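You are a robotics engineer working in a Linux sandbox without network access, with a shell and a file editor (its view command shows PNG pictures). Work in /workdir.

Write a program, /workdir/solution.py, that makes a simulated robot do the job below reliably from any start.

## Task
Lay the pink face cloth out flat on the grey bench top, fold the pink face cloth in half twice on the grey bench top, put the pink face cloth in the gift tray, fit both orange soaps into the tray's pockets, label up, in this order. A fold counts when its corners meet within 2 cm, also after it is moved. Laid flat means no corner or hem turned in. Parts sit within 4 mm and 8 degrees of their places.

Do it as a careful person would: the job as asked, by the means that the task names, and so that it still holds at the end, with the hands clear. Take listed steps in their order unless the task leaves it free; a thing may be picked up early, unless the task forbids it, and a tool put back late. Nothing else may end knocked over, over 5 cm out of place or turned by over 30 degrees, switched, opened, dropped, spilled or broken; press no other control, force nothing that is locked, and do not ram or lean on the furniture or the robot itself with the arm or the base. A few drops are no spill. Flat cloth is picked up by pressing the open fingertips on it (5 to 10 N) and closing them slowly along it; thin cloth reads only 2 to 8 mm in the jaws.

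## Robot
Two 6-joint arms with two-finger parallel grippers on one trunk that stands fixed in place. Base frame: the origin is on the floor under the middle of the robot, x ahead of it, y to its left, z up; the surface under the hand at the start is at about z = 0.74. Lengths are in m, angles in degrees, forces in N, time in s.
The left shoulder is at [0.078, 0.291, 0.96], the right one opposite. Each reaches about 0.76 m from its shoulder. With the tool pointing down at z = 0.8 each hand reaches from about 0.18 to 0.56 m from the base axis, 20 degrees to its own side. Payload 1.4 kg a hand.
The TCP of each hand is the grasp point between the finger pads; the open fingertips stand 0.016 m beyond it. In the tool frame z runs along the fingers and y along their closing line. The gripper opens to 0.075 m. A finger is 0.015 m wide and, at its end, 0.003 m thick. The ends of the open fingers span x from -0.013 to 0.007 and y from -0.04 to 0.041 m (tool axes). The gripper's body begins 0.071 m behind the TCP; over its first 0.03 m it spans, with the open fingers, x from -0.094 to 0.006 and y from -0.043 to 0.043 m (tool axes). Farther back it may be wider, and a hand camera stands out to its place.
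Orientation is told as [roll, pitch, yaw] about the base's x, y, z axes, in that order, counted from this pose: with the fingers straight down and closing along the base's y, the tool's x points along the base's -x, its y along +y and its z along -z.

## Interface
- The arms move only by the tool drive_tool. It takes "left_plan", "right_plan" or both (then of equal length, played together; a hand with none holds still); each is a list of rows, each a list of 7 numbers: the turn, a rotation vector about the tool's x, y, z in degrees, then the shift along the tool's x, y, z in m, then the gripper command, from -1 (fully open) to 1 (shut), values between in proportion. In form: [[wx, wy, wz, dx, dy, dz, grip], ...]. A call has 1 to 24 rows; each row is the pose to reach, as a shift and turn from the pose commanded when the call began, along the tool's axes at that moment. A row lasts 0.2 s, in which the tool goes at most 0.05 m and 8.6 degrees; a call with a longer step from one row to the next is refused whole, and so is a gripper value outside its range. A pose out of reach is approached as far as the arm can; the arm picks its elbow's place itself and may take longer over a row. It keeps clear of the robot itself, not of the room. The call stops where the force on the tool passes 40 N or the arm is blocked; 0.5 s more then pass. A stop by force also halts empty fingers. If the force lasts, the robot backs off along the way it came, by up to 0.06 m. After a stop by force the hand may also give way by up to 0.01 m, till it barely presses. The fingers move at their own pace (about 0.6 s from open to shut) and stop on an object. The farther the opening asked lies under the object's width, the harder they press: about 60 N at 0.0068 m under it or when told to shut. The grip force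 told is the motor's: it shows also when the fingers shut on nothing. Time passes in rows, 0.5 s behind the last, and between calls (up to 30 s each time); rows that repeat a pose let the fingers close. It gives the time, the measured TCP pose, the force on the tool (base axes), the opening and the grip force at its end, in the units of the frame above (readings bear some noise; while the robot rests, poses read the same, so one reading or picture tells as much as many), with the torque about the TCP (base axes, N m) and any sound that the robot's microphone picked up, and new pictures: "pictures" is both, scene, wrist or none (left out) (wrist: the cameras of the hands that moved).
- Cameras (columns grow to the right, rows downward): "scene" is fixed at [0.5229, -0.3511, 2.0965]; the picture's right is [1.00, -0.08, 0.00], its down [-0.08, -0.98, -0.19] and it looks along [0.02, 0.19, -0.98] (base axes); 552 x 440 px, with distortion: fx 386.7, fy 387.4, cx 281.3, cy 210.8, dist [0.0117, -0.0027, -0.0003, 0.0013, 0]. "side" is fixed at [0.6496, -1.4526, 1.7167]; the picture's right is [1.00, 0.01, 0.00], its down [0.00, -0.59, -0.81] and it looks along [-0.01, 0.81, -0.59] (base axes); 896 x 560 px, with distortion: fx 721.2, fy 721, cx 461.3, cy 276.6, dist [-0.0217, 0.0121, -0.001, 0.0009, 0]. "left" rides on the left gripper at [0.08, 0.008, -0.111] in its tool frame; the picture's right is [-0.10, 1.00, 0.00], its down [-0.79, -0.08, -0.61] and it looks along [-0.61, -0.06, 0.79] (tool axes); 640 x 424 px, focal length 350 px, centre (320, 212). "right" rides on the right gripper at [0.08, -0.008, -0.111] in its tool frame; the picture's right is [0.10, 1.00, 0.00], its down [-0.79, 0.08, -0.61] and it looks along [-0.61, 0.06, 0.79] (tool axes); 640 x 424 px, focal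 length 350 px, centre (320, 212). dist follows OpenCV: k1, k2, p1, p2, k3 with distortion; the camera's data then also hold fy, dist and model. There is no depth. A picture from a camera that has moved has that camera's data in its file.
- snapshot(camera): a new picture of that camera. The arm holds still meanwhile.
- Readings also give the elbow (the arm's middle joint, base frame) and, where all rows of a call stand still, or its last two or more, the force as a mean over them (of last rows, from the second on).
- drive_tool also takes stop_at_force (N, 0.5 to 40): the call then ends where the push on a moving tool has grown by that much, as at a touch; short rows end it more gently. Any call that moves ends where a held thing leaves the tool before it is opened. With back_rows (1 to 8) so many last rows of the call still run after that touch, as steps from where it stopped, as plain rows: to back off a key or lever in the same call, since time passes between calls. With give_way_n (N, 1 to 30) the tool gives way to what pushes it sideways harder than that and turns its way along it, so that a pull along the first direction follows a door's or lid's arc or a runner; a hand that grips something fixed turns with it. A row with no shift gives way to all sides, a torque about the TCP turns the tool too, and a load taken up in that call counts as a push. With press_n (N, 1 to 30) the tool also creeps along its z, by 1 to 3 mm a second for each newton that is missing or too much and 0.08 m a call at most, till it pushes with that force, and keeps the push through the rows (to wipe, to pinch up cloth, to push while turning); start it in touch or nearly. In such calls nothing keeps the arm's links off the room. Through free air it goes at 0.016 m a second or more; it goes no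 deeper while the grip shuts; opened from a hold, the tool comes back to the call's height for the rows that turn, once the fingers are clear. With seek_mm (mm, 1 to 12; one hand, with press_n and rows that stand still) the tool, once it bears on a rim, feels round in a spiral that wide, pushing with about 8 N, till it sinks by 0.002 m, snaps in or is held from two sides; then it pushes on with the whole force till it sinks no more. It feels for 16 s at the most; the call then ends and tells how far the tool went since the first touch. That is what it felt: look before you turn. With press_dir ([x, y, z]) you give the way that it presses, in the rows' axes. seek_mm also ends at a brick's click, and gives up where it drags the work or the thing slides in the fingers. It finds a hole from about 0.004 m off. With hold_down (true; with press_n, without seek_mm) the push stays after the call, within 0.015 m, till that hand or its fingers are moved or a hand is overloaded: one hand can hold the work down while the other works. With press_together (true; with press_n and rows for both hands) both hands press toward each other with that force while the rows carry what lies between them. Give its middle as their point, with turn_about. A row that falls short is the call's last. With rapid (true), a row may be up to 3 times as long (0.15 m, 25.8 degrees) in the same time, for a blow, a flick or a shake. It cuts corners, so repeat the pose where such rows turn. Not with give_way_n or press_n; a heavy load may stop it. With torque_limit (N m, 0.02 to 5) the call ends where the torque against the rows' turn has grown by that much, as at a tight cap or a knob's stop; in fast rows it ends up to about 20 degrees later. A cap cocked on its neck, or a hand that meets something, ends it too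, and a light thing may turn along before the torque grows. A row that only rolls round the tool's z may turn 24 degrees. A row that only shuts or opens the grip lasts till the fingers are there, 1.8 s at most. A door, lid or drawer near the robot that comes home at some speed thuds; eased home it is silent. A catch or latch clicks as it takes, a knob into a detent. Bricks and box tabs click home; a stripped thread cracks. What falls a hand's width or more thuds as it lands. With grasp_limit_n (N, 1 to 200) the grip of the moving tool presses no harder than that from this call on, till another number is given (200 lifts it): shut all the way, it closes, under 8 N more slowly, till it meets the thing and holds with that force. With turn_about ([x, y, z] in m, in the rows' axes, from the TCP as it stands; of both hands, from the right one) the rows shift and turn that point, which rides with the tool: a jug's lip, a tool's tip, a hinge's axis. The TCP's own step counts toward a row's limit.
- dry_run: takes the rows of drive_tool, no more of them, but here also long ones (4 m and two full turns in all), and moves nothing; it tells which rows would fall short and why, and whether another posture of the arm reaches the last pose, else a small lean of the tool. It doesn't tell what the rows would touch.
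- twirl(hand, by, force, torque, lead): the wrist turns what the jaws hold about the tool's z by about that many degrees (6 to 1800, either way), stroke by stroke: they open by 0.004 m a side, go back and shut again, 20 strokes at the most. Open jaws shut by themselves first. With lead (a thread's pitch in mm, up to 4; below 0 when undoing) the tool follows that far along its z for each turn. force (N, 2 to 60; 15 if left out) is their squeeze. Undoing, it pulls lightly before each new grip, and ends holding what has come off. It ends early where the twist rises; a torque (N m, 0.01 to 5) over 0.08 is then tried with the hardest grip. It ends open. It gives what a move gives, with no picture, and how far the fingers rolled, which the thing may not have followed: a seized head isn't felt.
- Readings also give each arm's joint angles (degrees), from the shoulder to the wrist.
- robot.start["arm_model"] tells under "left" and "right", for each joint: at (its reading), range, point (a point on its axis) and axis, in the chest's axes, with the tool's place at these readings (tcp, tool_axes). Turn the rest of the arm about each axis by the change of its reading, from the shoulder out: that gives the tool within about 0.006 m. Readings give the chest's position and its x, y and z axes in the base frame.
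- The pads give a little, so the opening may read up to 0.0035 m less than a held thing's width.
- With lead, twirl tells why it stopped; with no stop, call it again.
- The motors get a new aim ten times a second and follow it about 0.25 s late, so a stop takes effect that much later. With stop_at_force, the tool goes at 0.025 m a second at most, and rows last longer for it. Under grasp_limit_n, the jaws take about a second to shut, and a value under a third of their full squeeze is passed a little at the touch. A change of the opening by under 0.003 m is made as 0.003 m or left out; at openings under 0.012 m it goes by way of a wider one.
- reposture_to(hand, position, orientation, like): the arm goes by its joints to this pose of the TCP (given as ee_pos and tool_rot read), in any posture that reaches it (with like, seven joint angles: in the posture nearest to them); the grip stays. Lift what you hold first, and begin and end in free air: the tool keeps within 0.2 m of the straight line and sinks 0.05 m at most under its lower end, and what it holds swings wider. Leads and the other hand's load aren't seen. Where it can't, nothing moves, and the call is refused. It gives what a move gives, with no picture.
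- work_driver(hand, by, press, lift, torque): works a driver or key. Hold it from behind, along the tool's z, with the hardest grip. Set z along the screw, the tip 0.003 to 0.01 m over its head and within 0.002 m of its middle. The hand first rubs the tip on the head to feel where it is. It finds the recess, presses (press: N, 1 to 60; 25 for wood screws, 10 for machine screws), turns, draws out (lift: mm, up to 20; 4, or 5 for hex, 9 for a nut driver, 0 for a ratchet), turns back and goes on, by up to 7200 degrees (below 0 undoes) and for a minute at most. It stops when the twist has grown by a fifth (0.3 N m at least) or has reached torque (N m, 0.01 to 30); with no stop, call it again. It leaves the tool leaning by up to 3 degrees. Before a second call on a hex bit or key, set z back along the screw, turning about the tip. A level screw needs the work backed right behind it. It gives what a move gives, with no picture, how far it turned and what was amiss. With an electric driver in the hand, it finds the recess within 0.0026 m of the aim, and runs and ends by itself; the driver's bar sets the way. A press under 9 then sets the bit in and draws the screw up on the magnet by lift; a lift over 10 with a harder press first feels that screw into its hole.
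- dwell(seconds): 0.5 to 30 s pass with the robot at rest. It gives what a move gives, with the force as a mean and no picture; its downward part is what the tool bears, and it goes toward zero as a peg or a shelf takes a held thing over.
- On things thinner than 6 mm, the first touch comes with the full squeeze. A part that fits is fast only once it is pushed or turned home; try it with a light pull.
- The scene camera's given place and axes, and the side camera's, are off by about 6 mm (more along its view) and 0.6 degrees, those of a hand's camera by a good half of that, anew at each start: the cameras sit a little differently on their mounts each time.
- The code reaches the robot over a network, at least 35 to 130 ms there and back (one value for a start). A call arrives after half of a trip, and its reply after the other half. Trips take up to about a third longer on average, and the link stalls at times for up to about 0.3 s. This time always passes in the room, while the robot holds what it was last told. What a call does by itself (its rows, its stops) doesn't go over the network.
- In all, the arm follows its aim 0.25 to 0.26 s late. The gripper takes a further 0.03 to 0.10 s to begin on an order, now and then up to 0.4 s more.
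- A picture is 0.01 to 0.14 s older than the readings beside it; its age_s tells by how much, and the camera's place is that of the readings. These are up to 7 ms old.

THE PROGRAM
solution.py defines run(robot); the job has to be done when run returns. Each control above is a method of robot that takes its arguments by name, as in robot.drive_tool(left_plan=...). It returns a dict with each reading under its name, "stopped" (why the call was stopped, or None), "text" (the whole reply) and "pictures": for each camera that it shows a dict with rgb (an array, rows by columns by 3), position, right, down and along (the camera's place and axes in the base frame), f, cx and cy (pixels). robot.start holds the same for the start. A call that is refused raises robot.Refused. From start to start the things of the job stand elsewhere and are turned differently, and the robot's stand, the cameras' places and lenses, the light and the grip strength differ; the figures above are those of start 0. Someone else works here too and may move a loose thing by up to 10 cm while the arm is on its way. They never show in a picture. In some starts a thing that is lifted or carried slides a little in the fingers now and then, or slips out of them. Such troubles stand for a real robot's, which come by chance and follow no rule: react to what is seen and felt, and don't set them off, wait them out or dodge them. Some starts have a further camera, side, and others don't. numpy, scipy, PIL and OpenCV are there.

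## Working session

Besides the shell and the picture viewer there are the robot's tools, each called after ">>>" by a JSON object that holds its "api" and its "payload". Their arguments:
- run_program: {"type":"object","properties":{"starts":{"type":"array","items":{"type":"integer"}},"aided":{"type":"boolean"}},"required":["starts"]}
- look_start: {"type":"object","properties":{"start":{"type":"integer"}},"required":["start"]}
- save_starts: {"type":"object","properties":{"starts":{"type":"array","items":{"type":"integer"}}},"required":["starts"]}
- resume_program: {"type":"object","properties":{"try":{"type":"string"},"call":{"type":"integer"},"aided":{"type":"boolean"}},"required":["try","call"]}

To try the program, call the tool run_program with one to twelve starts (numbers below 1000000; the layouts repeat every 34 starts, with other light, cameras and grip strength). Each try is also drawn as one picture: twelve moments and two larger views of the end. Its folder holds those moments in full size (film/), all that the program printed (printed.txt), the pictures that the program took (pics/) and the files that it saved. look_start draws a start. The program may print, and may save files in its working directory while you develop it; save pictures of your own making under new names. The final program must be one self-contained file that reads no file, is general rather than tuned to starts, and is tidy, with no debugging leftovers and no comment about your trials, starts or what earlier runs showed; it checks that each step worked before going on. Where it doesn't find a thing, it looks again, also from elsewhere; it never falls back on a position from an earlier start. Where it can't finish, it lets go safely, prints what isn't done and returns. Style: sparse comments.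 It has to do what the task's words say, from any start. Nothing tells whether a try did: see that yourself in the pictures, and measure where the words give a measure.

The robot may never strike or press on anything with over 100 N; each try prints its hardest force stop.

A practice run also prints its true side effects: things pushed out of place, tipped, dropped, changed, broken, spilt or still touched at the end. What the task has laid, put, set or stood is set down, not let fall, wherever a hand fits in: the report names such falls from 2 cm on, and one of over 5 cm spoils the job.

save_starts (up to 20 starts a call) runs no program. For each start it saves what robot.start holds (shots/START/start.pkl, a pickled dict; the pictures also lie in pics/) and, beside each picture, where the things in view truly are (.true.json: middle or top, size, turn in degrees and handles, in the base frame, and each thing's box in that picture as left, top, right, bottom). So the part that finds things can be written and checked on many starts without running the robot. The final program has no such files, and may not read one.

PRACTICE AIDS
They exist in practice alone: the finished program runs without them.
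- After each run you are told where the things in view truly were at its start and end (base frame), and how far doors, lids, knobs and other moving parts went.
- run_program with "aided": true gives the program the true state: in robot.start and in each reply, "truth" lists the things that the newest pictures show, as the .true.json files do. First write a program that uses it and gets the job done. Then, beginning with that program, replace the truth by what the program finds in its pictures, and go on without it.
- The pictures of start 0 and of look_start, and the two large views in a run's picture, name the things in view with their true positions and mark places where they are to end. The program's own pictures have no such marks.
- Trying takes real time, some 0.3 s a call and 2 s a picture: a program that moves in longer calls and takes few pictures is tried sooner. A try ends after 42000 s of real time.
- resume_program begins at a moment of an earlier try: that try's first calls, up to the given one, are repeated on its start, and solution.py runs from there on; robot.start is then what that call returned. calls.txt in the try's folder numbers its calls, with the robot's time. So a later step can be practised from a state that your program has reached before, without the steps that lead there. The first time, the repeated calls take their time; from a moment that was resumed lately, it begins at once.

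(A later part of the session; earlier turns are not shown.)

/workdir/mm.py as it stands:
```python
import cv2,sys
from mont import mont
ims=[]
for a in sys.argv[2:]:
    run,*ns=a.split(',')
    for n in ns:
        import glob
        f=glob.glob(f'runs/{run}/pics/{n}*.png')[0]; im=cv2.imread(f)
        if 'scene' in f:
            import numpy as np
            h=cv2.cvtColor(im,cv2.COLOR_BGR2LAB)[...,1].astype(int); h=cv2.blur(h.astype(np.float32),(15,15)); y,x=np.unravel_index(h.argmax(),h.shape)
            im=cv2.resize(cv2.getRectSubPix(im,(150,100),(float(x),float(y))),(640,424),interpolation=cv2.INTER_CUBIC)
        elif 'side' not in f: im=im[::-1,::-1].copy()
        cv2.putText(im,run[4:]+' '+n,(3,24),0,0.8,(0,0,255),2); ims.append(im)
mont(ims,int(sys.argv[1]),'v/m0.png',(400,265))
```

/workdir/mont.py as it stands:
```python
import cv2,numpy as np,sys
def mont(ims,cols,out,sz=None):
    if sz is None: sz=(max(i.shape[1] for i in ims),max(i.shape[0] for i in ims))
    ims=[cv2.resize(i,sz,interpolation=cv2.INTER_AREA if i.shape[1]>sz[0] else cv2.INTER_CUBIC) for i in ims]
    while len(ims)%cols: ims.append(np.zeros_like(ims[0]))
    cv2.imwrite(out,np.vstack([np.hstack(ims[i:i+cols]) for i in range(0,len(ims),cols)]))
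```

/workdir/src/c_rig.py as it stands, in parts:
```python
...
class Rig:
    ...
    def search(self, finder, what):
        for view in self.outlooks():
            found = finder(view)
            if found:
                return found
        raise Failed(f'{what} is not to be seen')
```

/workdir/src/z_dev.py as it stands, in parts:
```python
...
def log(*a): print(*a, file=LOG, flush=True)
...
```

```bash
cd /workdir; sed -n '/^SURVEY 334/,$p' runs/087_start1198/log.txt | cut -c1-220 | head -40; for s in 1200 1203 1206 1210 1201 1204 1217; do echo == $s; sed -n '/^SURVEY/,$p' runs/087_start$s/log.txt | grep  "^SURVEY\|^PLAN\|SETOUT\|TIP\|END\|  |" | cut -c1-230 | head -20; done
```

```text
SURVEY 334.4 [ 0.436 -0.325  0.775] 159 [array([ 0.178, -0.35 ,  0.754]), array([ 0.204, -0.276,  0.754])] {'rough': 1.11, 'tray': (1.11, 0.7683010025071764), 'soaps': [0.27, 0.23, 0.02]}
PLAN right (-90, -4) (0, 180)
  soap [ 0.22  -0.286  0.754] {'soaps': [0.92, 0.03], 'soap': [1.0, 1.0, 1.0, 1.0, 1.0, 1.0, 1.0]} [ 222.3 -286.1 750.6] [-3.3 1.4 80.4]
  | ["right hand out of reach, approached as far as the arm can: row 1 (row 1: the arm would meet the robot's body; short by 0.018 m and 6.0 degrees)"]
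  | ["right hand out of reach, approached as far as the arm can: row 2 (row 2: the arm would meet the robot's body; short by 0.004 m and 2.0 degrees)"]
  bring   t=342 r p=[ 0.192 -0.273  0.84 ] e=[0. 0. 0.] rot=[  0.   8. -27.] F=[ 3.  1. -1.] w=0.069 ff=0.0
  soap [ 0.22  -0.286  0.751] {'soaps': [0.95, 0.03], 'soap': [1.0, 1.0, 1.0, 1.0, 1.0, 1.0, 1.0]} [ 221.1 -286.8 751.1] [-3.  1.4 80. ]
  LABEL {'label': 0.14}
  | ["right hand out of reach, approached as far as the arm can: row 1 (row 1: the arm would meet the robot's body; short by 0.012 m and 3.0 degrees)"]
  bring   t=344 r p=[ 0.19  -0.27   0.851] e=[-1.3  2.4 10.9] rot=[  1.   8. -31.] F=[-1.  2. -3.] w=0.069 ff=0.0
  at soap [-48.8 -1.6 93.6] [169.7 -5.6 69.9] want [-0.  0. 16.6] [176.  0. 90.] {'soap': [1.0, 1.0, 1.0, 1.0, 1.0, 1.0, 1.0]}
  grip    t=349 r p=[ 0.189 -0.269  0.853] e=[-2.7  3.3 12.8] rot=[  1.   9. -32.] F=[-0.  1. -4.] w=0.0 ff=43.0
  reposture t=354 r p=[ 0.207 -0.523  0.928] e=[-3.1  7.2  1.8] rot=[  1.   1. -55.] F=[-2.  4. -2.] w=0.0751 ff=0.1
SURVEY 353.0 [ 0.436 -0.325  0.775] 159 [array([ 0.178, -0.35 ,  0.754]), array([ 0.204, -0.276,  0.754])] {'rough': 1.11, 'tray': (1.11, 0.7693143514945315), 'soaps': [0.29, 0.23, 0.02]}
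PLAN right (-90, -4) (0, 180)
  soap [ 0.22  -0.284  0.754] {'soaps': [0.92, 0.03], 'soap': [1.0, 1.0, 0.42, 1.0, 1.0, 1.0, 1.0]} [ 223.9 -286.  750.4] [-3.5 1.5 80.4]
  | ["right hand out of reach, approached as far as the arm can: row 1 (row 1: the arm would meet the robot's body; short by 0.02 m and 7.0 degrees)"]
  | ["right hand out of reach, approached as far as the arm can: row 2 (row 2: the arm would meet the robot's body; short by 0.011 m and 6.0 degrees)"]
  bring   t=360 r p=[ 0.192 -0.274  0.837] e=[0. 0. 0.] rot=[  0.   7. -25.] F=[ 2.  1. -1.] w=0.069 ff=0.1
  soap [ 0.22  -0.286  0.75 ] {'soaps': [0.95, 0.02], 'soap': [1.0, 1.0, 1.0, 1.0, 1.0, 1.0, 1.0]} [ 221.5 -286.8 750.8] [-3.  1.6 80. ]
  LABEL {'label': 0.14}
  | ["right hand out of reach, approached as far as the arm can: row 1 (row 1: the arm would meet the robot's body; short by 0.012 m and 2.0 degrees)"]
  | ["right hand out of reach, approached as far as the arm can: row 1 (row 1: the arm would meet the robot's body; short by 0.003 m and 1.0 degrees)"]
  bring   t=362 r p=[ 0.19  -0.271  0.844] e=[-1.5  1.9  7.6] rot=[  1.   7. -28.] F=[ 1.  2. -2.] w=0.069 ff=0.0
  at soap [-46.6 -1.1 87.8] [170.2 -4.8 72.8] want [-0.  0. 16.6] [176.  0. 90.] {'soap': [1.0, 1.0, 1.0, 1.0, 1.0, 1.0, 1.0]}
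  grip    t=367 r p=[ 0.189 -0.27   0.846] e=[-2.7  3.   9.1] rot=[  1.   8. -28.] F=[ 0.  1. -2.] w=0.0 ff=44.0
  reposture t=373 r p=[ 0.209 -0.527  0.931] e=[-1.   3.   5.3] rot=[  1.  -0. -55.] F=[-2.  2.  1.] w=0.0748 ff=0.1
SURVEY 371.8 [ 0.436 -0.325  0.775] 159 [array([ 0.178, -0.35 ,  0.754]), array([ 0.204, -0.276,  0.754])] {'rough': 1.11, 'tray': (1.11, 0.7700715641784147), 'soaps': [0.28, 0.22, 0.02]}
PLAN right (-90, -4) (0, 180)
  soap [ 0.218 -0.284  0.754] {'soaps': [0.91, 0.04], 'soap': [1.0, 1.0, 0.44, 1.0, 1.0, 1.0, 1.0]} [ 222.5 -286.2 750.5] [-3.3 1.6 80.4]
  | ["right hand out of reach, approached as far as the arm can: row 1 (row 1: the arm would meet the robot's body; short by 0.018 m and 6.0 degrees)"]
  bring   t=379 r p=[ 0.193 -0.272  0.843] e=[-4.6  4.9  6.4] rot=[  1.   8. -29.] F=[ 2.  1. -2.] w=0.0687 ff=0.0
  soap [ 0.221 -0.286  0.75 ] {'soaps': [0.94, 0.02], 'soap': [0.99, 0.99, 0.99, 0.99, 0.99, 0.99, 0.99]} [ 221.8 -286.9 751.8] [-3.2 1.4 79.8]
  LABEL {'label': 0.13}
  | ["right hand out of reach, approached as far as the arm can: row 1 (row 1: the arm would meet the robot's body; short by 0.014 m and 3.0 degrees)"]
  | ["right hand out of reach, approached as far as the arm can: row 1 (row 1: the arm would meet the robot's body; short by 0.011 m and 4.0 degrees)"]
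  bring   t=381 r p=[ 0.19  -0.27   0.845] e=[0. 0. 0.] rot=[  1.   9. -30.] F=[-0.  2. -3.] w=0.0687 ff=0.0
  at soap [-50.9 -0.4 87.1] [168.2 -5.6 70.3] want [-0.  0. 16.6] [176.  0. 90.] {'soap': [1.0, 1.0, 1.0, 1.0, 1.0, 1.0, 1.0]}
  | ["right hand out of reach, approached as far as the arm can: row 1 (row 1: the arm would meet the robot's body; short by 0.012 m and 6.0 degrees)"]
  grip    t=382 r p=[ 0.19  -0.27   0.845] e=[0. 0. 0.] rot=[  1.   9. -30.] F=[ 2.  1. -2.] w=0.0508 ff=0.0
== 1200
SURVEY 279.5 [ 0.527 -0.205  0.772] -140 [array([ 0.278, -0.13 ,  0.754]), array([ 0.27 , -0.208,  0.754])] {'rough': 1.11, 'tray': (1.11, 0.8268060255041376), 'soaps': [0.27, 0.11, 0.03]}
PLAN right (-90, -8) (0, 180)
SETOUT ('right', (0, 0), 0)
SURVEY 331.7 [ 0.527 -0.205  0.772] -140 [array([0.442, 0.124, 0.754])] {'rough': 1.11, 'tray': (1.11, 0.8259146413954432), 'soaps': [0.57, 0.11]}
PLAN right (-90, 32) (0, 180)
SETOUT ('left', (90, 0), 0)
TIP False {'label': 0.16} [([0.362, 0.094, 0.75], 0), ([0.274, -0.206, 0.754], 0)]
TIP True {'label': 0.0} [([0.364, 0.094, 0.76], 90), ([0.274, -0.206, 0.754], 0)]
SURVEY 439.0 [ 0.527 -0.205  0.772] -140 [array([0.362, 0.096, 0.754]), array([ 0.27 , -0.208,  0.754])] {'label': 0.0, 'rough': 1.11, 'tray': (1.11, 0.8266631323391589), 'soaps': [0.12, 0.11, 0.02]}
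PLAN right (-90, 16) (0, 180)
SETOUT ('left', (90, 0), 0)
TIP False {'label': 0.0} [([0.362, 0.093, 0.751], 178), ([0.274, -0.206, 0.754], 0)]
TIP True {'label': 0.19} [([0.362, 0.094, 0.76], 90), ([0.274, -0.206, 0.754], 0)]
SURVEY 543.7 [ 0.527 -0.205  0.772] -140 [array([0.36 , 0.096, 0.754])] {'label': 0.22, 'rough': 1.11, 'tray': (1.11, 0.8277647027577567), 'soaps': [0.55, 0.11]}
PLAN right (-90, 16) (0, 180)
SURVEY 583.8 [ 0.527 -0.205  0.772] -140 [array([ 0.27 , -0.208,  0.754])] {'rough': 1.09, 'tray': (1.09, 0.7780648429654655), 'soaps': [0.31, 0.11, 0.03]}
PLAN right (-90, -8) (1, 180)
END 619.6 true [0.1 1.1 0. ] 0 0 true [-1.1  0.   0. ] -0 0 tray [0.533, -0.204] -140.0
== 1203
SURVEY 272.2 [ 0.521 -0.178  0.776] -80 [array([ 0.306, -0.258,  0.754]), array([ 0.328, -0.182,  0.754])] {'rough': 1.1, 'tray': (1.1, 0.6760324225804516), 'soaps': [0.16, 0.14, 0.03]}
PLAN right (-90, 0) (1, 0)
SETOUT ('right', (0, 0), 1)
TIP False {'label': 0.15} [([0.336, -0.181, 0.754], 0), ([0.357, 0.112, 0.75], 0)]
TIP True {'label': 0.0} [([0.336, -0.181, 0.754], 0), ([0.355, 0.112, 0.76], 90)]
SURVEY 379.1 [ 0.521 -0.178  0.776] -80 [array([ 0.328, -0.182,  0.754])] {'label': 0.0, 'rough': 1.1, 'tray': (1.1, 0.6794151376898043), 'soaps': [0.13, 0.06]}
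PLAN right (-90, 0) (1, 0)
SURVEY 416.1 [ 0.521 -0.178  0.776] -79 [array([0.354, 0.102, 0.754])] {'rough': 1.08, 'tray': (1.08, 0.6186541880588294), 'soaps': [0.21, 0.06, 0.21, 0.06, 0.18, 0.1, 0.02]}
PLAN right (180, 20) (0, 180)
SETOUT ('left', (90, 0), 0)
TIP False {'label': 0.0} [([0.501, -0.283, 0.771], 0), ([0.362, 0.107, 0.75], 180)]
TIP True {'label': 0.19} [([0.501, -0.283, 0.771], 0), ([0.36, 0.107, 0.76], 90)]
SURVEY 530.2 [ 0.522 -0.178  0.776] -79 [array([0.354, 0.106, 0.754])] {'label': 0.18, 'rough': 1.08, 'tray': (1.08, 0.6106469957651193), 'soaps': [0.22, 0.1, 0.02]}
PLAN right (0, 20) (0, 0)
END 579.2 true [ 0.3 -0.1  0. ] 0 0 true [-0.4  0.4  0. ] 0 0 tray [0.527, -0.176] -79.0
== 1206
SURVEY 242.9 [ 0.502 -0.449  0.771] -158 [array([ 0.29 , -0.406,  0.754]), array([ 0.29 , -0.33 ,  0.754])] {'rough': 1.07, 'tray': (1.07, 0.8307667394571957), 'soaps': [0.5, 0.5, 0.05]}
PLAN right (-90, -4) (0, 180)
SETOUT ('right', (0, 0), 1)
TIP False {'label': 0.16} [([0.29, -0.331, 0.754], 0), ([0.365, 0.074, 0.75], 0)]
TIP True {'label': 0.0} [([0.29, -0.331, 0.754], 0), ([0.363, 0.077, 0.76], 90)]
SURVEY 355.3 [ 0.502 -0.449  0.771] -158 [array([ 0.29 , -0.33 ,  0.754]), array([0.358, 0.078, 0.754])] {'label': 0.0, 'rough': 1.07, 'tray': (1.07, 0.8303209974131667), 'soaps': [0.47, 0.13, 0.02]}
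PLAN right (-90, -4) (0, 180)
SURVEY 391.0 [ 0.502 -0.45   0.771] -158 [array([0.358, 0.078, 0.754])] {'rough': 1.04, 'tray': (1.04, 0.7954104385945099), 'soaps': [0.15, 0.13, 0.02]}
PLAN right (0, 0) (1, 0)
SETOUT ('left', (90, 0), 0)
TIP False {'label': 0.0} [([0.426, -0.532, 0.771], 0), ([0.358, 0.082, 0.751], 179)]
TIP True {'label': 0.19} [([0.426, -0.532, 0.771], 0), ([0.358, 0.088, 0.76], 90)]
SURVEY 510.6 [ 0.502 -0.45   0.771] -158 [array([0.358, 0.096, 0.754])] {'label': 0.18, 'rough': 1.04, 'tray': (1.04, 0.7942328634338216), 'soaps': [0.62, 0.15]}
PLAN right (-90, 12) (1, 180)
END 555.2 true [-1.4 -0.1  0. ] -0 0 true [ 0.4 -0.1  0. ] 0 0 tray [0.502, -0.453] -158.0
== 1210
SURVEY 238.8 [ 0.484 -0.288  0.771] -90 [array([ 0.278, -0.328,  0.754]), array([ 0.294, -0.252,  0.754])] {'rough': 1.15, 'tray': (1.15, 0.8027576399253351), 'soaps': [0.46, 0.41, 0.02]}
PLAN right (-90, -4) (0, 180)
SETOUT ('right', (0, 0), 1)
TIP False {'label': 0.14} [([0.282, -0.262, 0.754], 0), ([0.355, 0.07, 0.75], 0)]
TIP True {'label': 0.0} [([0.282, -0.262, 0.754], 0), ([0.362, 0.072, 0.76], 90)]
SURVEY 341.3 [ 0.484 -0.288  0.771] -90 [array([ 0.294, -0.252,  0.754]), array([0.38 , 0.074, 0.754])] {'label': 0.0, 'rough': 1.15, 'tray': (1.15, 0.8044962471821041), 'soaps': [0.39, 0.1, 0.02]}
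PLAN right (-90, -4) (0, 180)
SURVEY 383.7 [ 0.484 -0.288  0.771] -90 [array([0.372, 0.072, 0.754])] {'rough': 1.12, 'tray': (1.12, 0.7283368491077349), 'soaps': [0.63, 0.1, 0.64, 0.1, 0.61, 0.17, 0.04]}
PLAN right (-90, 12) (1, 0)
SETOUT ('left', (90, 0), 0)
TIP False {'label': 0.0} [([0.519, -0.396, 0.771], 0), ([0.359, 0.085, 0.75], 180)]
TIP True {'label': 0.12} [([0.519, -0.396, 0.771], 0), ([0.366, 0.089, 0.76], 90)]
SURVEY 493.7 [ 0.484 -0.288  0.771] -90 [array([0.372, 0.09 , 0.754])] {'label': 0.16, 'rough': 1.12, 'tray': (1.12, 0.7263954354339857), 'soaps': [0.65, 0.12, 0.68, 0.12, 0.84, 0.62, 0.04]}
PLAN right (-90, 16) (1, 0)
SURVEY 537.4 [ 0.484 -0.288  0.771] -90 [array([0.368, 0.092, 0.754])] {'rough': 1.12, 'tray': (1.12, 0.7258848806500805), 'soaps': [0.65, 0.12, 0.64, 0.12, 0.85, 0.61, 0.04]}
PLAN right (-90, 16) (1, 0)
SURVEY 585.5 [ 0.484 -0.288  0.771] -90 [array([0.318, 0.092, 0.754])] {'rough': 1.12, 'tray': (1.12, 0.7315361946357001), 'soaps': [0.66, 0.12, 0.64, 0.12, 0.84, 0.61, 0.04]}
PLAN right (-90, 8) (1, 0)
END 639.4 true [-0.2  0.   0. ] 0 0 true [0.2 0.  0. ] 1 0 tray [0.473, -0.296] -90.0
== 1201
SURVEY 270.4 [ 0.488 -0.312  0.775] -78 [array([ 0.292, -0.27 ,  0.754]), array([ 0.28 , -0.348,  0.754])] {'rough': 1.13, 'tray': (1.13, 0.8470340036203928), 'soaps': [0.59, 0.57, 0.02]}
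PLAN right (-90, -4) (0, 180)
SETOUT ('right', (0, 0), 1)
TIP False {'label': 0.15} [([0.358, 0.073, 0.75], 0), ([0.289, -0.358, 0.754], 0)]
TIP True {'label': 0.0} [([0.36, 0.071, 0.76], 90), ([0.289, -0.358, 0.754], 0)]
SURVEY 377.9 [ 0.488 -0.312  0.775] -78 [array([ 0.28 , -0.348,  0.754])] {'label': 0.0, 'rough': 1.13, 'tray': (1.13, 0.8463167498276983), 'soaps': [0.58, 0.12]}
PLAN right (-90, -4) (0, 180)
END 462.6  tray [0.494, -0.323] -78.0
== 1204
SURVEY 255.0 [ 0.578 -0.385  0.773] 135 [array([ 0.328, -0.292,  0.754]), array([ 0.326, -0.37 ,  0.754])] {'rough': 1.14, 'tray': (1.14, 0.9561197294786898), 'soaps': [0.71, 0.7, 0.03]}
PLAN right (-90, 0) (0, 180)
SETOUT ('right', (0, 0), 1)
TIP False {'label': 0.17} [([0.354, 0.08, 0.75], 0), ([0.328, -0.373, 0.754], 0)]
SURVEY 335.7 [ 0.578 -0.385  0.773] 136 [array([ 0.326, -0.37 ,  0.754])] {'label': 0.0, 'rough': 1.14, 'tray': (1.14, 0.9567098984976424), 'soaps': [0.71, 0.07]}
PLAN right (-90, 0) (0, 180)
END 411.6 true [-0.6 -0.5  0. ] -0 0 tray [0.577, -0.39] 136.0
== 1217
SURVEY 230.7 [ 0.473 -0.262  0.773] -113 [array([ 0.246, -0.25 ,  0.754]), array([ 0.256, -0.328,  0.754])] {'rough': 1.08, 'tray': (1.08, 0.8655631900112205), 'soaps': [0.61, 0.57, 0.03]}
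PLAN right (-90, -12) (0, 0)
SETOUT ('right', (180, -36), 0)
TIP False {'label': 0.17} [([0.365, 0.07, 0.75], 0), ([0.241, -0.337, 0.754], 0)]
TIP True {'label': 0.0} [([0.371, 0.074, 0.76], 90), ([0.241, -0.337, 0.754], 0)]
SURVEY 337.5 [ 0.473 -0.262  0.773] -113 [array([ 0.256, -0.328,  0.754])] {'label': 0.0, 'rough': 1.08, 'tray': (1.08, 0.8662331086406456), 'soaps': [0.57, 0.13]}
PLAN right (-90, -12) (0, 0)
END 420.8 true [ 0.9 -0.6  0. ] 0 0 tray [0.458, -0.272] -113.0
```

```bash
cd /workdir; grep "^LOOK\|^LAY\|^PULL\|^SHAKE\|NOTE\|  |\|FOLD\|holds" runs/087_start1196/log.txt | cut -c1-200 | head -120
```

```text
LOOK t=3/3 area=0.38 angles=[105, 132, 118, 96, 141] open=0.38 top=0.791 oc=[[0.553, 0.309, 0.742], [0.437, 0.252, 0.745], [0.486, 0.219, 0.762], [0.647, 0.232, 0.743]]
  holds [] []
PULL left [0.45  0.253] [0.28 0.19]
LOOK t=29/47 area=0.78 angles=[95, 93, 94] open=0.78 top=0.767 oc=[[0.437, 0.294, 0.743], [0.258, 0.199, 0.748], [0.484, 0.078, 0.743], [0.591, 0.255, 0.743]]
  holds [48, 56, 93] [19, 43]
LAY corner [0.27 0.2 ] [0.49 0.08]
NOTE level right 11.6 11.6
  | ['stopped in row 6 (right hand): the held thing left the tool; the commanded pose is now the measured one']
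  | ['stopped in row 11 (right hand): the held thing left the tool; the commanded pose is now the measured one']
LOOK t=76/131 area=0.32 angles=[86, 77, 110, 128] open=0.33 top=0.8 oc=[[0.434, 0.311, 0.743], [0.54, 0.246, 0.8], [0.41, 0.321, 0.743], [0.502, 0.106, 0.747]]
  holds [] []
PULL left [0.422 0.319] [0.28 0.27]
LOOK t=98/174 area=0.44 angles=[95, 114, 130, 99, 99, 130] open=0.45 top=0.776 oc=[[0.394, 0.32, 0.743], [0.401, 0.299, 0.758], [0.264, 0.279, 0.746], [0.467, 0.115, 0.743]]
  holds [] []
PULL left [0.314 0.211] [0.31 0.03]
LOOK t=118/223 area=0.46 angles=[94, 99, 134, 72, 114, 133] open=0.46 top=0.777 oc=[[0.367, 0.228, 0.743], [0.376, 0.127, 0.757], [0.264, 0.159, 0.747], [0.47, 0.001, 0.743]]
  holds [] []
PULL left [0.278 0.159] [0.28 0.27]
LOOK t=141/255 area=0.46 angles=[95, 100, 134, 53, 108, 132] open=0.46 top=0.776 oc=[[0.412, 0.271, 0.743], [0.35, 0.196, 0.758], [0.261, 0.281, 0.744], [0.343, 0.034, 0.743]]
  holds [] []
PULL left [0.419 0.268] [0.55 0.32]
LOOK t=162/288 area=0.47 angles=[97, 83, 131, 59, 113, 136] open=0.47 top=0.776 oc=[[0.547, 0.327, 0.746], [0.468, 0.254, 0.756], [0.356, 0.343, 0.743], [0.443, 0.097, 0.743]]
  holds [] []
PULL left [0.452 0.101] [0.31 0.03]
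LOOK t=192/339 area=0.47 angles=[90, 135, 62, 113, 137, 90] open=0.49 top=0.776 oc=[[0.522, 0.127, 0.743], [0.417, 0.129, 0.755], [0.382, 0.27, 0.743], [0.291, 0.018, 0.744]]
SHAKE left [0.47  0.169] False
LOOK t=228/401 area=0.48 angles=[93, 134, 62, 114, 137, 86] open=0.49 top=0.775 oc=[[0.528, 0.128, 0.743], [0.431, 0.131, 0.755], [0.397, 0.268, 0.743], [0.291, 0.024, 0.744]]
  holds [] []
PULL left [0.418 0.263] [0.55 0.32]
LOOK t=248/436 area=0.48 angles=[94, 134, 67, 119, 135, 89] open=0.49 top=0.774 oc=[[0.548, 0.106, 0.744], [0.486, 0.183, 0.756], [0.557, 0.31, 0.743], [0.316, 0.207, 0.744]]
  holds [] []
PULL left [0.328 0.206] [0.28 0.27]
LOOK t=269/465 area=0.47 angles=[94, 133, 72, 120, 137, 80] open=0.48 top=0.774 oc=[[0.442, 0.097, 0.744], [0.413, 0.191, 0.755], [0.523, 0.291, 0.743], [0.263, 0.278, 0.743]]
  holds [] []
PULL left [0.451 0.101] [0.31 0.03]
LOOK t=296/507 area=0.48 angles=[136, 75, 135, 140, 87, 83] open=0.49 top=0.776 oc=[[0.293, 0.02, 0.746], [0.334, 0.115, 0.757], [0.497, 0.142, 0.743], [0.266, 0.275, 0.743]]
  holds [] []
PULL left [0.278 0.273] [0.55 0.32]
LOOK t=326/557 area=0.47 angles=[131, 141, 81, 90, 136, 79] open=0.48 top=0.776 oc=[[0.322, 0.284, 0.745], [0.414, 0.246, 0.755], [0.45, 0.09, 0.743], [0.574, 0.322, 0.743]]
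  holds [] []
PULL left [0.334 0.283] [0.28 0.19]
LOOK t=346/588 area=0.48 angles=[81, 127, 139, 89, 73, 135] open=0.49 top=0.775 oc=[[0.265, 0.17, 0.752], [0.365, 0.197, 0.756], [0.471, 0.083, 0.743], [0.45, 0.348, 0.743]]
  holds [] []
PULL left [0.277 0.172] [0.31 0.03]
LOOK t=373/627 area=0.47 angles=[134, 78, 125, 138, 91, 68] open=0.48 top=0.775 oc=[[0.31, 0.009, 0.756], [0.36, 0.1, 0.758], [0.512, 0.089, 0.743], [0.312, 0.263, 0.743]]
SHAKE right [0.383 0.048] False
LOOK t=420/700 area=0.39 angles=[93, 108, 129, 109, 88] open=0.4 top=0.778 oc=[[0.362, -0.013, 0.743], [0.428, 0.145, 0.773], [0.512, 0.025, 0.749], [0.507, 0.112, 0.747]]
  holds [] []
PULL left [0.308 0.044] [0.28 0.27]
LOOK t=452/752 area=0.49 angles=[92, 110, 84, 100] open=0.5 top=0.767 oc=[[0.258, 0.208, 0.743], [0.426, 0.24, 0.767], [0.399, 0.004, 0.743], [0.457, 0.153, 0.743]]
  holds [] []
PULL left [0.27  0.212] [0.31 0.03]
LOOK t=480/797 area=0.51 angles=[94, 102, 83, 92] open=0.52 top=0.771 oc=[[0.25, 0.047, 0.745], [0.353, 0.193, 0.771], [0.474, -0.014, 0.743], [0.437, 0.159, 0.745]]
  holds [] []
PULL left [0.207 0.123] [0.28 0.27]
LOOK t=508/845 area=0.50 angles=[106, 100, 97, 89] open=0.51 top=0.773 oc=[[0.242, 0.181, 0.745], [0.412, 0.24, 0.764], [0.353, 0.009, 0.743], [0.444, 0.157, 0.748]]
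  holds [] []
PULL left [0.254 0.185] [0.28 0.27]
LOOK t=531/879 area=0.51 angles=[100, 101, 83, 90] open=0.51 top=0.768 oc=[[0.248, 0.271, 0.746], [0.428, 0.248, 0.76], [0.3, 0.047, 0.743], [0.438, 0.154, 0.745]]
  holds [] []
PULL left [0.482 0.171] [0.51 0.05]
LOOK t=555/917 area=0.49 angles=[82, 131, 99, 87, 90] open=0.5 top=0.774 oc=[[0.361, 0.238, 0.746], [0.51, 0.128, 0.754], [0.317, 0.006, 0.743], [0.482, 0.013, 0.746]]
  holds [] []
PULL left [0.374 0.238] [0.28 0.27]
LOOK t=580/949 area=0.49 angles=[92, 100, 113, 99, 71] open=0.51 top=0.769 oc=[[0.257, 0.27, 0.755], [0.441, 0.232, 0.751], [0.317, 0.033, 0.743], [0.46, 0.109, 0.745]]
  holds [] []
PULL left [0.447 0.233] [0.55 0.32]
LOOK t=598/981 area=0.49 angles=[103, 118, 102, 88, 93] open=0.5 top=0.766 oc=[[0.359, 0.348, 0.744], [0.547, 0.313, 0.747], [0.446, 0.109, 0.743], [0.572, 0.202, 0.745]]
SHAKE left [0.438 0.392] False
LOOK t=634/1056 area=0.39 angles=[94, 92, 138, 102, 92, 130] open=0.39 top=0.782 oc=[[0.304, 0.086, 0.745], [0.417, 0.212, 0.744], [0.501, 0.108, 0.743], [0.462, 0.188, 0.749]]
  holds [] []
PULL left [0.277 0.178] [0.28 0.27]
LOOK t=656/1085 area=0.40 angles=[57, 90, 134, 89, 98] open=0.42 top=0.775 oc=[[0.255, 0.185, 0.746], [0.41, 0.23, 0.743], [0.473, 0.078, 0.749], [0.455, 0.186, 0.749]]
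  holds [] []
PULL left [0.267 0.188] [0.31 0.03]
LOOK t=676/1115 area=0.44 angles=[80, 68, 93, 93, 119] open=0.45 top=0.773 oc=[[0.302, 0.009, 0.746], [0.33, 0.219, 0.743], [0.506, 0.112, 0.748], [0.428, 0.165, 0.749]]
  holds [] []
PULL left [0.341 0.216] [0.28 0.27]
LOOK t=703/1151 area=0.48 angles=[119, 88, 100, 86, 134, 91] open=0.49 top=0.774 oc=[[0.269, 0.047, 0.746], [0.271, 0.278, 0.743], [0.488, 0.157, 0.743], [0.41, 0.179, 0.744]]
  holds [] []
PULL left [0.449 0.227] [0.55 0.32]
LOOK t=730/1194 area=0.49 angles=[91, 115, 97, 98, 88, 124] open=0.5 top=0.776 oc=[[0.402, 0.116, 0.747], [0.376, 0.341, 0.743], [0.61, 0.271, 0.743], [0.531, 0.278, 0.743]]
  holds [] []
PULL left [0.412 0.121] [0.31 0.03]
LOOK t=762/1244 area=0.48 angles=[62, 112, 95, 95, 91, 126] open=0.49 top=0.775 oc=[[0.302, 0.017, 0.756], [0.31, 0.242, 0.743], [0.534, 0.131, 0.743], [0.458, 0.153, 0.743]]
  holds [] []
PULL left [0.479 0.206] [0.55 0.32]
LOOK t=795/1305 area=0.48 angles=[89, 107, 99, 74, 92, 111] open=0.49 top=0.775 oc=[[0.433, 0.085, 0.746], [0.386, 0.303, 0.743], [0.626, 0.277, 0.743], [0.546, 0.273, 0.746]]
  holds [] []
PULL left [0.396 0.299] [0.28 0.27]
LOOK t=825/1353 area=0.50 angles=[92, 110, 97, 78, 81, 129] open=0.51 top=0.771 oc=[[0.413, 0.104, 0.746], [0.259, 0.277, 0.743], [0.494, 0.359, 0.743], [0.435, 0.317, 0.748]]
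  holds [] []
PULL left [0.42  0.108] [0.31 0.03]
LOOK t=849/1384 area=0.49 angles=[65, 108, 93, 84, 87, 129] open=0.5 top=0.772 oc=[[0.292, 0.02, 0.753], [0.234, 0.244, 0.743], [0.484, 0.207, 0.743], [0.411, 0.199, 0.747]]
  holds [] []
PULL left [0.423 0.252] [0.55 0.32]
LOOK t=874/1428 area=0.49 angles=[82, 113, 99, 73, 90, 119] open=0.5 top=0.773 oc=[[0.408, 0.095, 0.747], [0.391, 0.323, 0.743], [0.625, 0.274, 0.743], [0.554, 0.267, 0.749]]
SHAKE left [0.553 0.298] False
LOOK t=910/1517 area=0.37 angles=[132, 128, 90, 107, 101, 66, 98] open=0.38 top=0.777 oc=[[0.45, 0.195, 0.747], [0.332, 0.135, 0.743], [0.315, 0.26, 0.743], [0.331, 0.192, 0.75]]
  holds [] []
  | EXC ion.py", line 2124, in run
```

```bash
cd /workdir; cat > w4.py <<'E'
import glob,re,sys
for d in sorted(glob.glob('runs/0[6-8]*_start*')):
    try: t=open(d+'/log.txt').read()
    except: continue
    c=t.split('SURVEY')[0]
    if 'LOOK' not in c: continue
    pre=c.split('FOLD1')[0]; n=len(re.findall('^LOOK',pre,re.M))
    ev=[]; cur=''
    for l in c.split('\n'):
        if re.match('LAY|PULL|SHAKE|FOLD1|FOLD2|STOW|SLIDE',l): cur=' '.join(l.split()[:2 if l.startswith('LAY') else 1])
        if 'left the tool' in l: ev.append(cur+':'+l.split('(')[1][0])
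    areas=re.findall(r'^LOOK.*?area=([\d.]+)',pre,re.M)
    if ev or n>6: print(d[5:],n,'FOLD1' in c,ev,' '.join(a[1:] if a[0]=='0' else a for a in areas[:16]))
E
python3 w4.py; ls -d runs/0[6-8]*_start*/log.txt | wc -l; sed -n 1,60p runs/087_start1196/log.txt | cut -c1-200
```

```text
061_start716 3 True ['LAY corner:r'] .37 .76 .98
062_start681 8 False [] .44 .84 .61 .69 .75 .79 .98 .98
062_start693 5 True ['PULL:l'] .42 .79 .79 .81 1.01
065_start342 8 False ['PULL:l'] .26 .38 .44 .45 .29 .30 .30 .31
068_start713 3 True ['LAY corner:l'] .41 .79 .98
075_start792 5 True ['PULL:l'] .40 .42 .78 .88 1.03
080_start885 19 False [] .42 .81 .81 .81 .59 .59 .77 .78 .41 .41 .40 .41 .44 .41 .45 .47
080_start890 3 True ['LAY corner:r'] .39 .79 1.00
085_start1124 12 True ['LAY edge:l'] .43 .62 .83 .86 .87 .87 .82 .88 .95 1.13 .79 1.14
085_start1149 3 True ['SHAKE:r', 'PULL:l', 'PULL:l', 'PULL:l', 'PULL:l', 'SHAKE:l', 'PULL:l'] .43 .79 1.00
086_start1171 4 True ['LAY corner:r'] .46 .75 .79 .99
087_start1196 34 False ['LAY corner:r', 'LAY corner:r'] .38 .78 .32 .44 .46 .46 .47 .47 .48 .48 .47 .48 .47 .48 .47 .39
212
VARIANT 2
LOOK t=3/3 area=0.38 angles=[105, 132, 118, 96, 141] open=0.38 top=0.791 oc=[[0.553, 0.309, 0.742], [0.437, 0.252, 0.745], [0.486, 0.219, 0.762], [0.647, 0.232, 0.743]]
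  holds [] []
PULL left [0.45  0.253] [0.28 0.19]
  sight left [-14.  -2.] [0. 0.] 0.96
  sight left [0. 1.] [-14.  -2.] 0.97
  pinch   t=20 l p=[0.452 0.262 0.757] e=[-1.4  0.2 -0.1] rot=[ 0. -0. 28.] F=[-1. -1. 11.] w=0.0043 ff=18.0
  carry   t=21 l p=[0.431 0.254 0.799] e=[3.2 1.5 3.3] rot=[-0. -1. 28.] F=[ 7.  0. -0.] w=0.0043 ff=17.2
  carry   t=23 l p=[0.274 0.204 0.763] e=[-10.1   5.5   0.1] rot=[ 1.  1. 32.] F=[-0.  1.  2.] w=0.0043 ff=16.9
LOOK t=29/47 area=0.78 angles=[95, 93, 94] open=0.78 top=0.767 oc=[[0.437, 0.294, 0.743], [0.258, 0.199, 0.748], [0.484, 0.078, 0.743], [0.591, 0.255, 0.743]]
  holds [48, 56, 93] [19, 43]
LAY corner [0.27 0.2 ] [0.49 0.08]
  sight left [1. 0.] [-14.  -1.] 0.98
  sight right [-10.  34.] [-9. -1.] 0.97
  sight left [ 2. -1.] [-13.  -1.] 0.99
  sight right [  0. -11.] [-19.  33.] 0.97
  sight left [-4.  2.] [-11.  -2.] 0.98
  sight right [-2. -8.] [-19.  22.] 0.97
  touch   t=48 l p=[0.274 0.209 0.761] e=[-1.4  1.3  4.7] rot=[ 0.  8. 19.] F=[-2.  0. 13.] w=0.0437 ff=0.0
  touch   t=48 r p=[0.466 0.108 0.767] e=[-0.1  1.7 13. ] rot=[  0. -37.  93.] F=[-2. -1. 11.] w=0.044 ff=0.0
  level left 3.1 3.1
NOTE level right 11.6 11.6
  sight left [-4.  0.] [-15.   0.] 0.98
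  sight right [  1. -23.] [-21.  14.] 0.97
  sight left [0. 1.] [-19.   0.] 0.99
  sight right [-2.  3.] [-20.  -9.] 0.97
  touch   t=57 l p=[0.272 0.209 0.761] e=[0.1 0.  1.4] rot=[ 0.  8. 19.] F=[-1. -0.  9.] w=0.0437 ff=0.0
  touch   t=57 r p=[0.463 0.085 0.765] e=[-2.9 -1.3 -0.3] rot=[  1. -35.  93.] F=[ 1. -1.  9.] w=0.044 ff=0.0
  level left -0.1 3.0
  level right -2.1 9.6
  | ['stopped in row 6 (right hand): the held thing left the tool; the commanded pose is now the measured one']
  pinch   t=61 l p=[0.272 0.209 0.761] e=[0.4 0.1 1.3] rot=[ 0.  8. 19.] F=[-5.  1. 10.] w=0.005 ff=14.9
  pinch   t=61 r p=[0.467 0.086 0.764] e=[ 1.8 -0.6  0.9] rot=[ -1. -35.  93.] F=[-8. -6. 10.] w=0.0022 ff=24.4
  carry   t=62 l p=[0.278 0.208 0.798] e=[ 6.4 -1.4 -0.5] rot=[-1.  7. 19.] F=[-1.  0. -3.] w=0.0047 ff=14.1
  carry   t=62 r p=[0.469 0.086 0.8  ] e=[ 3.5 -0.4 -2.6] rot=[ -1. -36.  93.] F=[-1. -1. -4.] w=0.0022 ff=24.7
  | ['stopped in row 11 (right hand): the held thing left the tool; the commanded pose is now the measured one']
  carry   t=66 l p=[0.477 0.269 0.975] e=[0. 0. 0.] rot=[  2. -15. -43.] F=[-1.  1. -2.] w=0.0043 ff=12.1
  carry   t=66 r p=[0.47  0.028 0.969] e=[0. 0. 0.] rot=[  1. -27.  32.] F=[-0. -0.  0.] w=0.0 ff=0.1
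  reposture t=77 l p=[0.21  0.529 0.926] e=[ 0.1 -1.2 -0.4] rot=[-0.  0. 55.] F=[-2. -0. -0.] w=0.075 ff=0.1
  reposture t=78 r p=[ 0.207 -0.527  0.929] e=[-2.8  3.4  3.5] rot=[ -0.   0. -55.] F=[-1.  4. -0.] w=0.075 ff=0.0
LOOK t=76/131 area=0.32 angles=[86, 77, 110, 128] open=0.33 top=0.8 oc=[[0.434, 0.311, 0.743], [0.54, 0.246, 0.8], [0.41, 0.321, 0.743], [0.502, 0.106, 0.747]]
  holds [] []
PULL left [0.422 0.319] [0.28 0.27]
  sight left [7. 2.] [-19.   1.] 0.93
  sight left [2. 2.] [-12.   3.] 0.92
  pinch   t=90 l p=[0.429 0.312 0.763] e=[1.2 0.3 2.6] rot=[  0.  -0. -37.] F=[-2. -1. 11.] w=0.0077 ff=53.9
  carry   t=91 l p=[0.41  0.306 0.799] e=[3.  1.7 0.5] rot=[  0.  -0. -37.] F=[ 7.  0. -0.] w=0.0071 ff=49.3
  carry   t=92 l p=[0.28  0.266 0.768] e=[-5.8  3.1  2.4] rot=[  0.   2. -11.] F=[1. 1. 5.] w=0.0062 ff=44.8
LOOK t=98/174 area=0.44 angles=[95, 114, 130, 99, 99, 130] open=0.45 top=0.776 oc=[[0.394, 0.32, 0.743], [0.401, 0.299, 0.758], [0.264, 0.279, 0.746], [0.467, 0.115, 0.743]]
  holds [] []
PULL left [0.314 0.211] [0.31 0.03]
  sight left [ 1. -9.] [-10.   5.] 0.95
  sight left [-1.  0.] [-9. -4.] 0.95
  pinch   t=108 l p=[0.314 0.223 0.762] e=[-1.1 -0.4  1.8] rot=[ 0.  0. 57.] F=[ 0.  1. 12.] w=0.0084 ff=55.9
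  carry   t=109 l p=[0.322 0.197 0.8  ] e=[7.2 0.1 0.6] rot=[-1. -0. 56.] F=[-0.  1. -2.] w=0.0081 ff=54.3
  carry   t=111 l p=[0.311 0.045 0.769] e=[0.2 2.6 3.3] rot=[ 0.  0. 49.] F=[-5.  5.  2.] w=0.0077 ff=53.5
LOOK t=118/223 area=0.46 angles=[94, 99, 134, 72, 114, 133] open=0.46 top=0.777 oc=[[0.367, 0.228, 0.743], [0.376, 0.127, 0.757], [0.264, 0.159, 0.747], [0.47, 0.001, 0.743]]
  holds [] []
PULL left [0.278 0.159] [0.28 0.27]
  sight left [-2. 11.] [-10.  -4.] 0.89
```

```bash
cd /workdir; ls runs/087_start1196/pics | grep scene.png | tr '\n' ' '; python3 mm.py 5 087_start1196,$(ls runs/087_start1196/pics | grep scene.png | head -25 | sed 's/.png//' | tr '\n' ',' | sed 's/,$//')
```

```text
000_scene.png 003_scene.png 023_scene.png 072_scene.png 091_scene.png 110_scene.png 129_scene.png 147_scene.png 168_scene.png 185_scene.png 202_scene.png 219_scene.png 236_scene.png 253_scene.png 270_scene.png 287_scene.png 311_scene.png 328_scene.png 346_scene.png 363_scene.png 379_scene.png 396_scene.png 413_scene.png 429_scene.png 448_scene.png 465_scene.png 481_scene.png 497_scene.png 514_scene.png 530_scene.png 548_scene.png 566_scene.png 582_scene.png 599_scene.png 617_scene.png 
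```

View /workdir/v/m0.png

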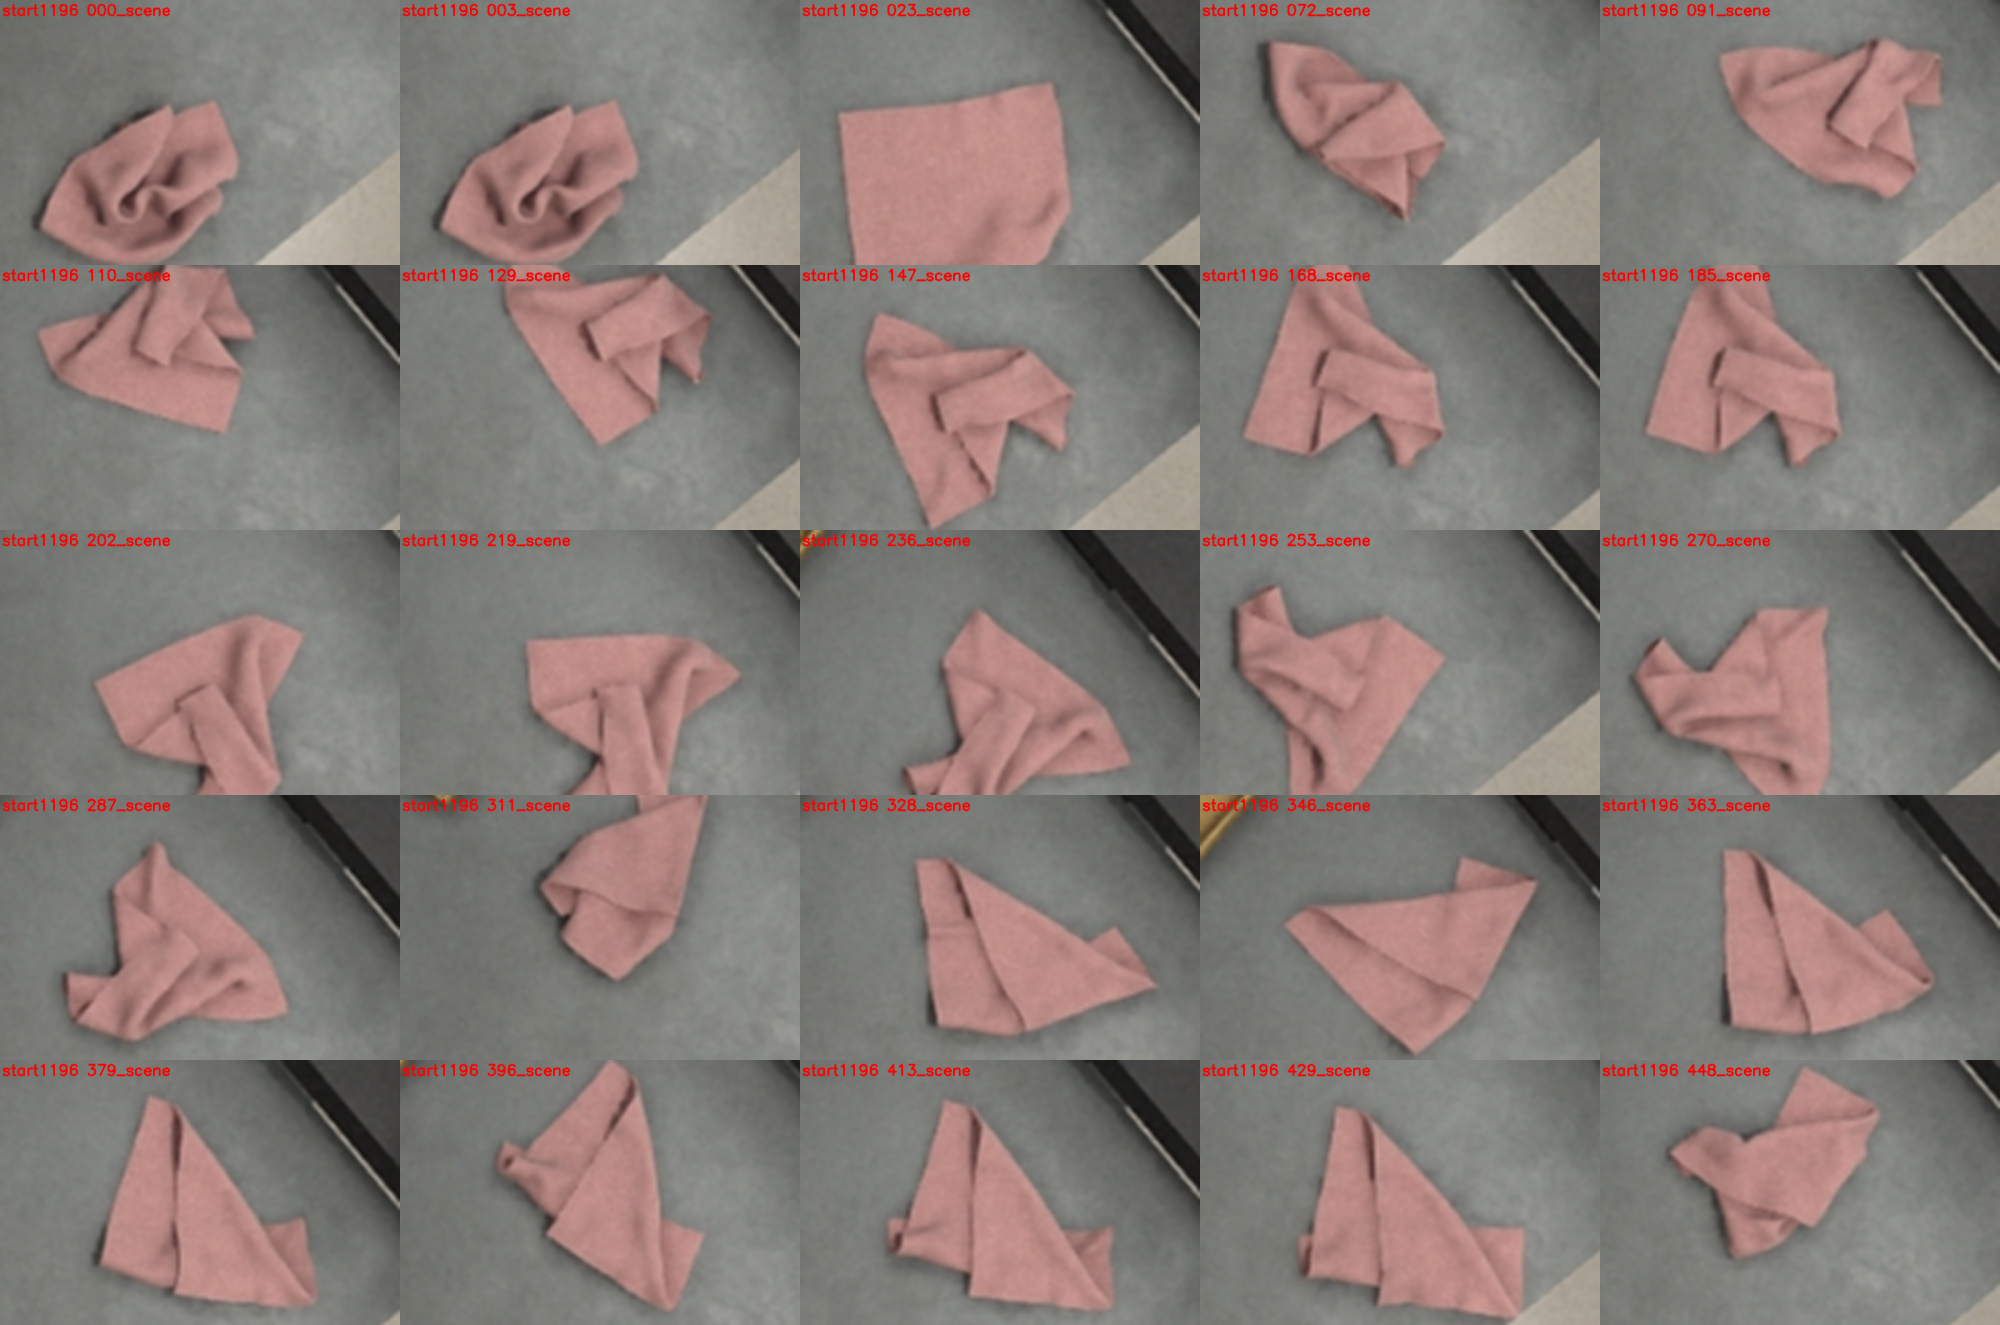

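```bash
cd /workdir; python3 j5.py 087 085 086 084 082; cat > w5.py <<'E'
import glob,re,sys,numpy as np
R=[]
for d in sorted(glob.glob('runs/0[6-8]*_start*')):
    try: t=open(d+'/log.txt').read()
    except: continue
    for b in re.split(r'^(?=LOOK)',t,flags=re.M):
        m=re.search(r'^LAY (\w+)',b,re.M)
        if not m: continue
        c=re.findall(r'^  carry .* ([lr]) p=.* w=([\d.]+)',b,re.M)
        if len(c)<4: continue
        for k in (0,1): R.append((float(c[k][1]),float(c[-2+k][1])<0.0008,m[1],d[5:]))
R.sort()
print([(r[0],r[1],r[2][0],r[3]) for r in R[:22]]); print([r for r in R if r[1]]); print(len(R))
E
python3 w5.py
```

```text
        BAal CDal midal BAx DCx midx
f2  [ -9.6 -12.2   1.1  -0.3   0.4   1.6] [3.5 3.  2.8 4.7 5.5 4. ]
d   [-0.4 -1.8  0.5  0.4 -6.2 -4.8] [4.  2.3 2.9 2.7 2.4 2.2]
f1  [  1.  -10.9   6.  -13. ] [4.1 4.  5.4 3.5]
fin [-10.  -14.    1.5   0.1  -5.8  -3.2] [3.9 3.8 4.  5.3 5.2 4.2] 11 57
0 shift BAal midal BAx DCx midx [-1.7 -1.6 -2.6  4.5  1.1] 77 66 [63, 93, 82]
0.4 shift BAal midal BAx DCx midx [-0.8 -1.5 -3.4  2.   1.4] 68 62 [77, 94, 79]
1 shift BAal midal BAx DCx midx [ 0.1 -1.3 -4.   0.3  1.5] 59 56 [85, 93, 74]
[(0.0016, False, 'c', '079_start856'), (0.0022, False, 'c', '085_start1128'), (0.0022, True, 'c', '087_start1196'), (0.0024, False, 'e', '063_start686'), (0.0024, False, 'e', '077_start832'), (0.0024, False, 'e', '085_start1124'), (0.0024, False, 'e', '085_start1124'), (0.0024, False, 'e', '085_start1124'), (0.0025, False, 'c', '074_start754'), (0.0025, False, 'e', '062_start693'), (0.0025, False, 'e', '085_start1124'), (0.0025, False, 'e', '085_start1124'), (0.0025, False, 'e', '087_start1194'), (0.0026, False, 'e', '085_start1124'), (0.0026, False, 'e', '085_start1124'), (0.0026, False, 'e', '085_start1132'), (0.0026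, False, 'e', '087_start1200'), (0.0027, False, 'e', '075_start795'), (0.0027, False, 'e', '085_start1124'), (0.0029, False, 'c', '068_start711'), (0.0029, False, 'e', '060_start693'), (0.0031, False, 'c', '061_start720')]
[(0.0022, True, 'corner', '087_start1196')]
466
```

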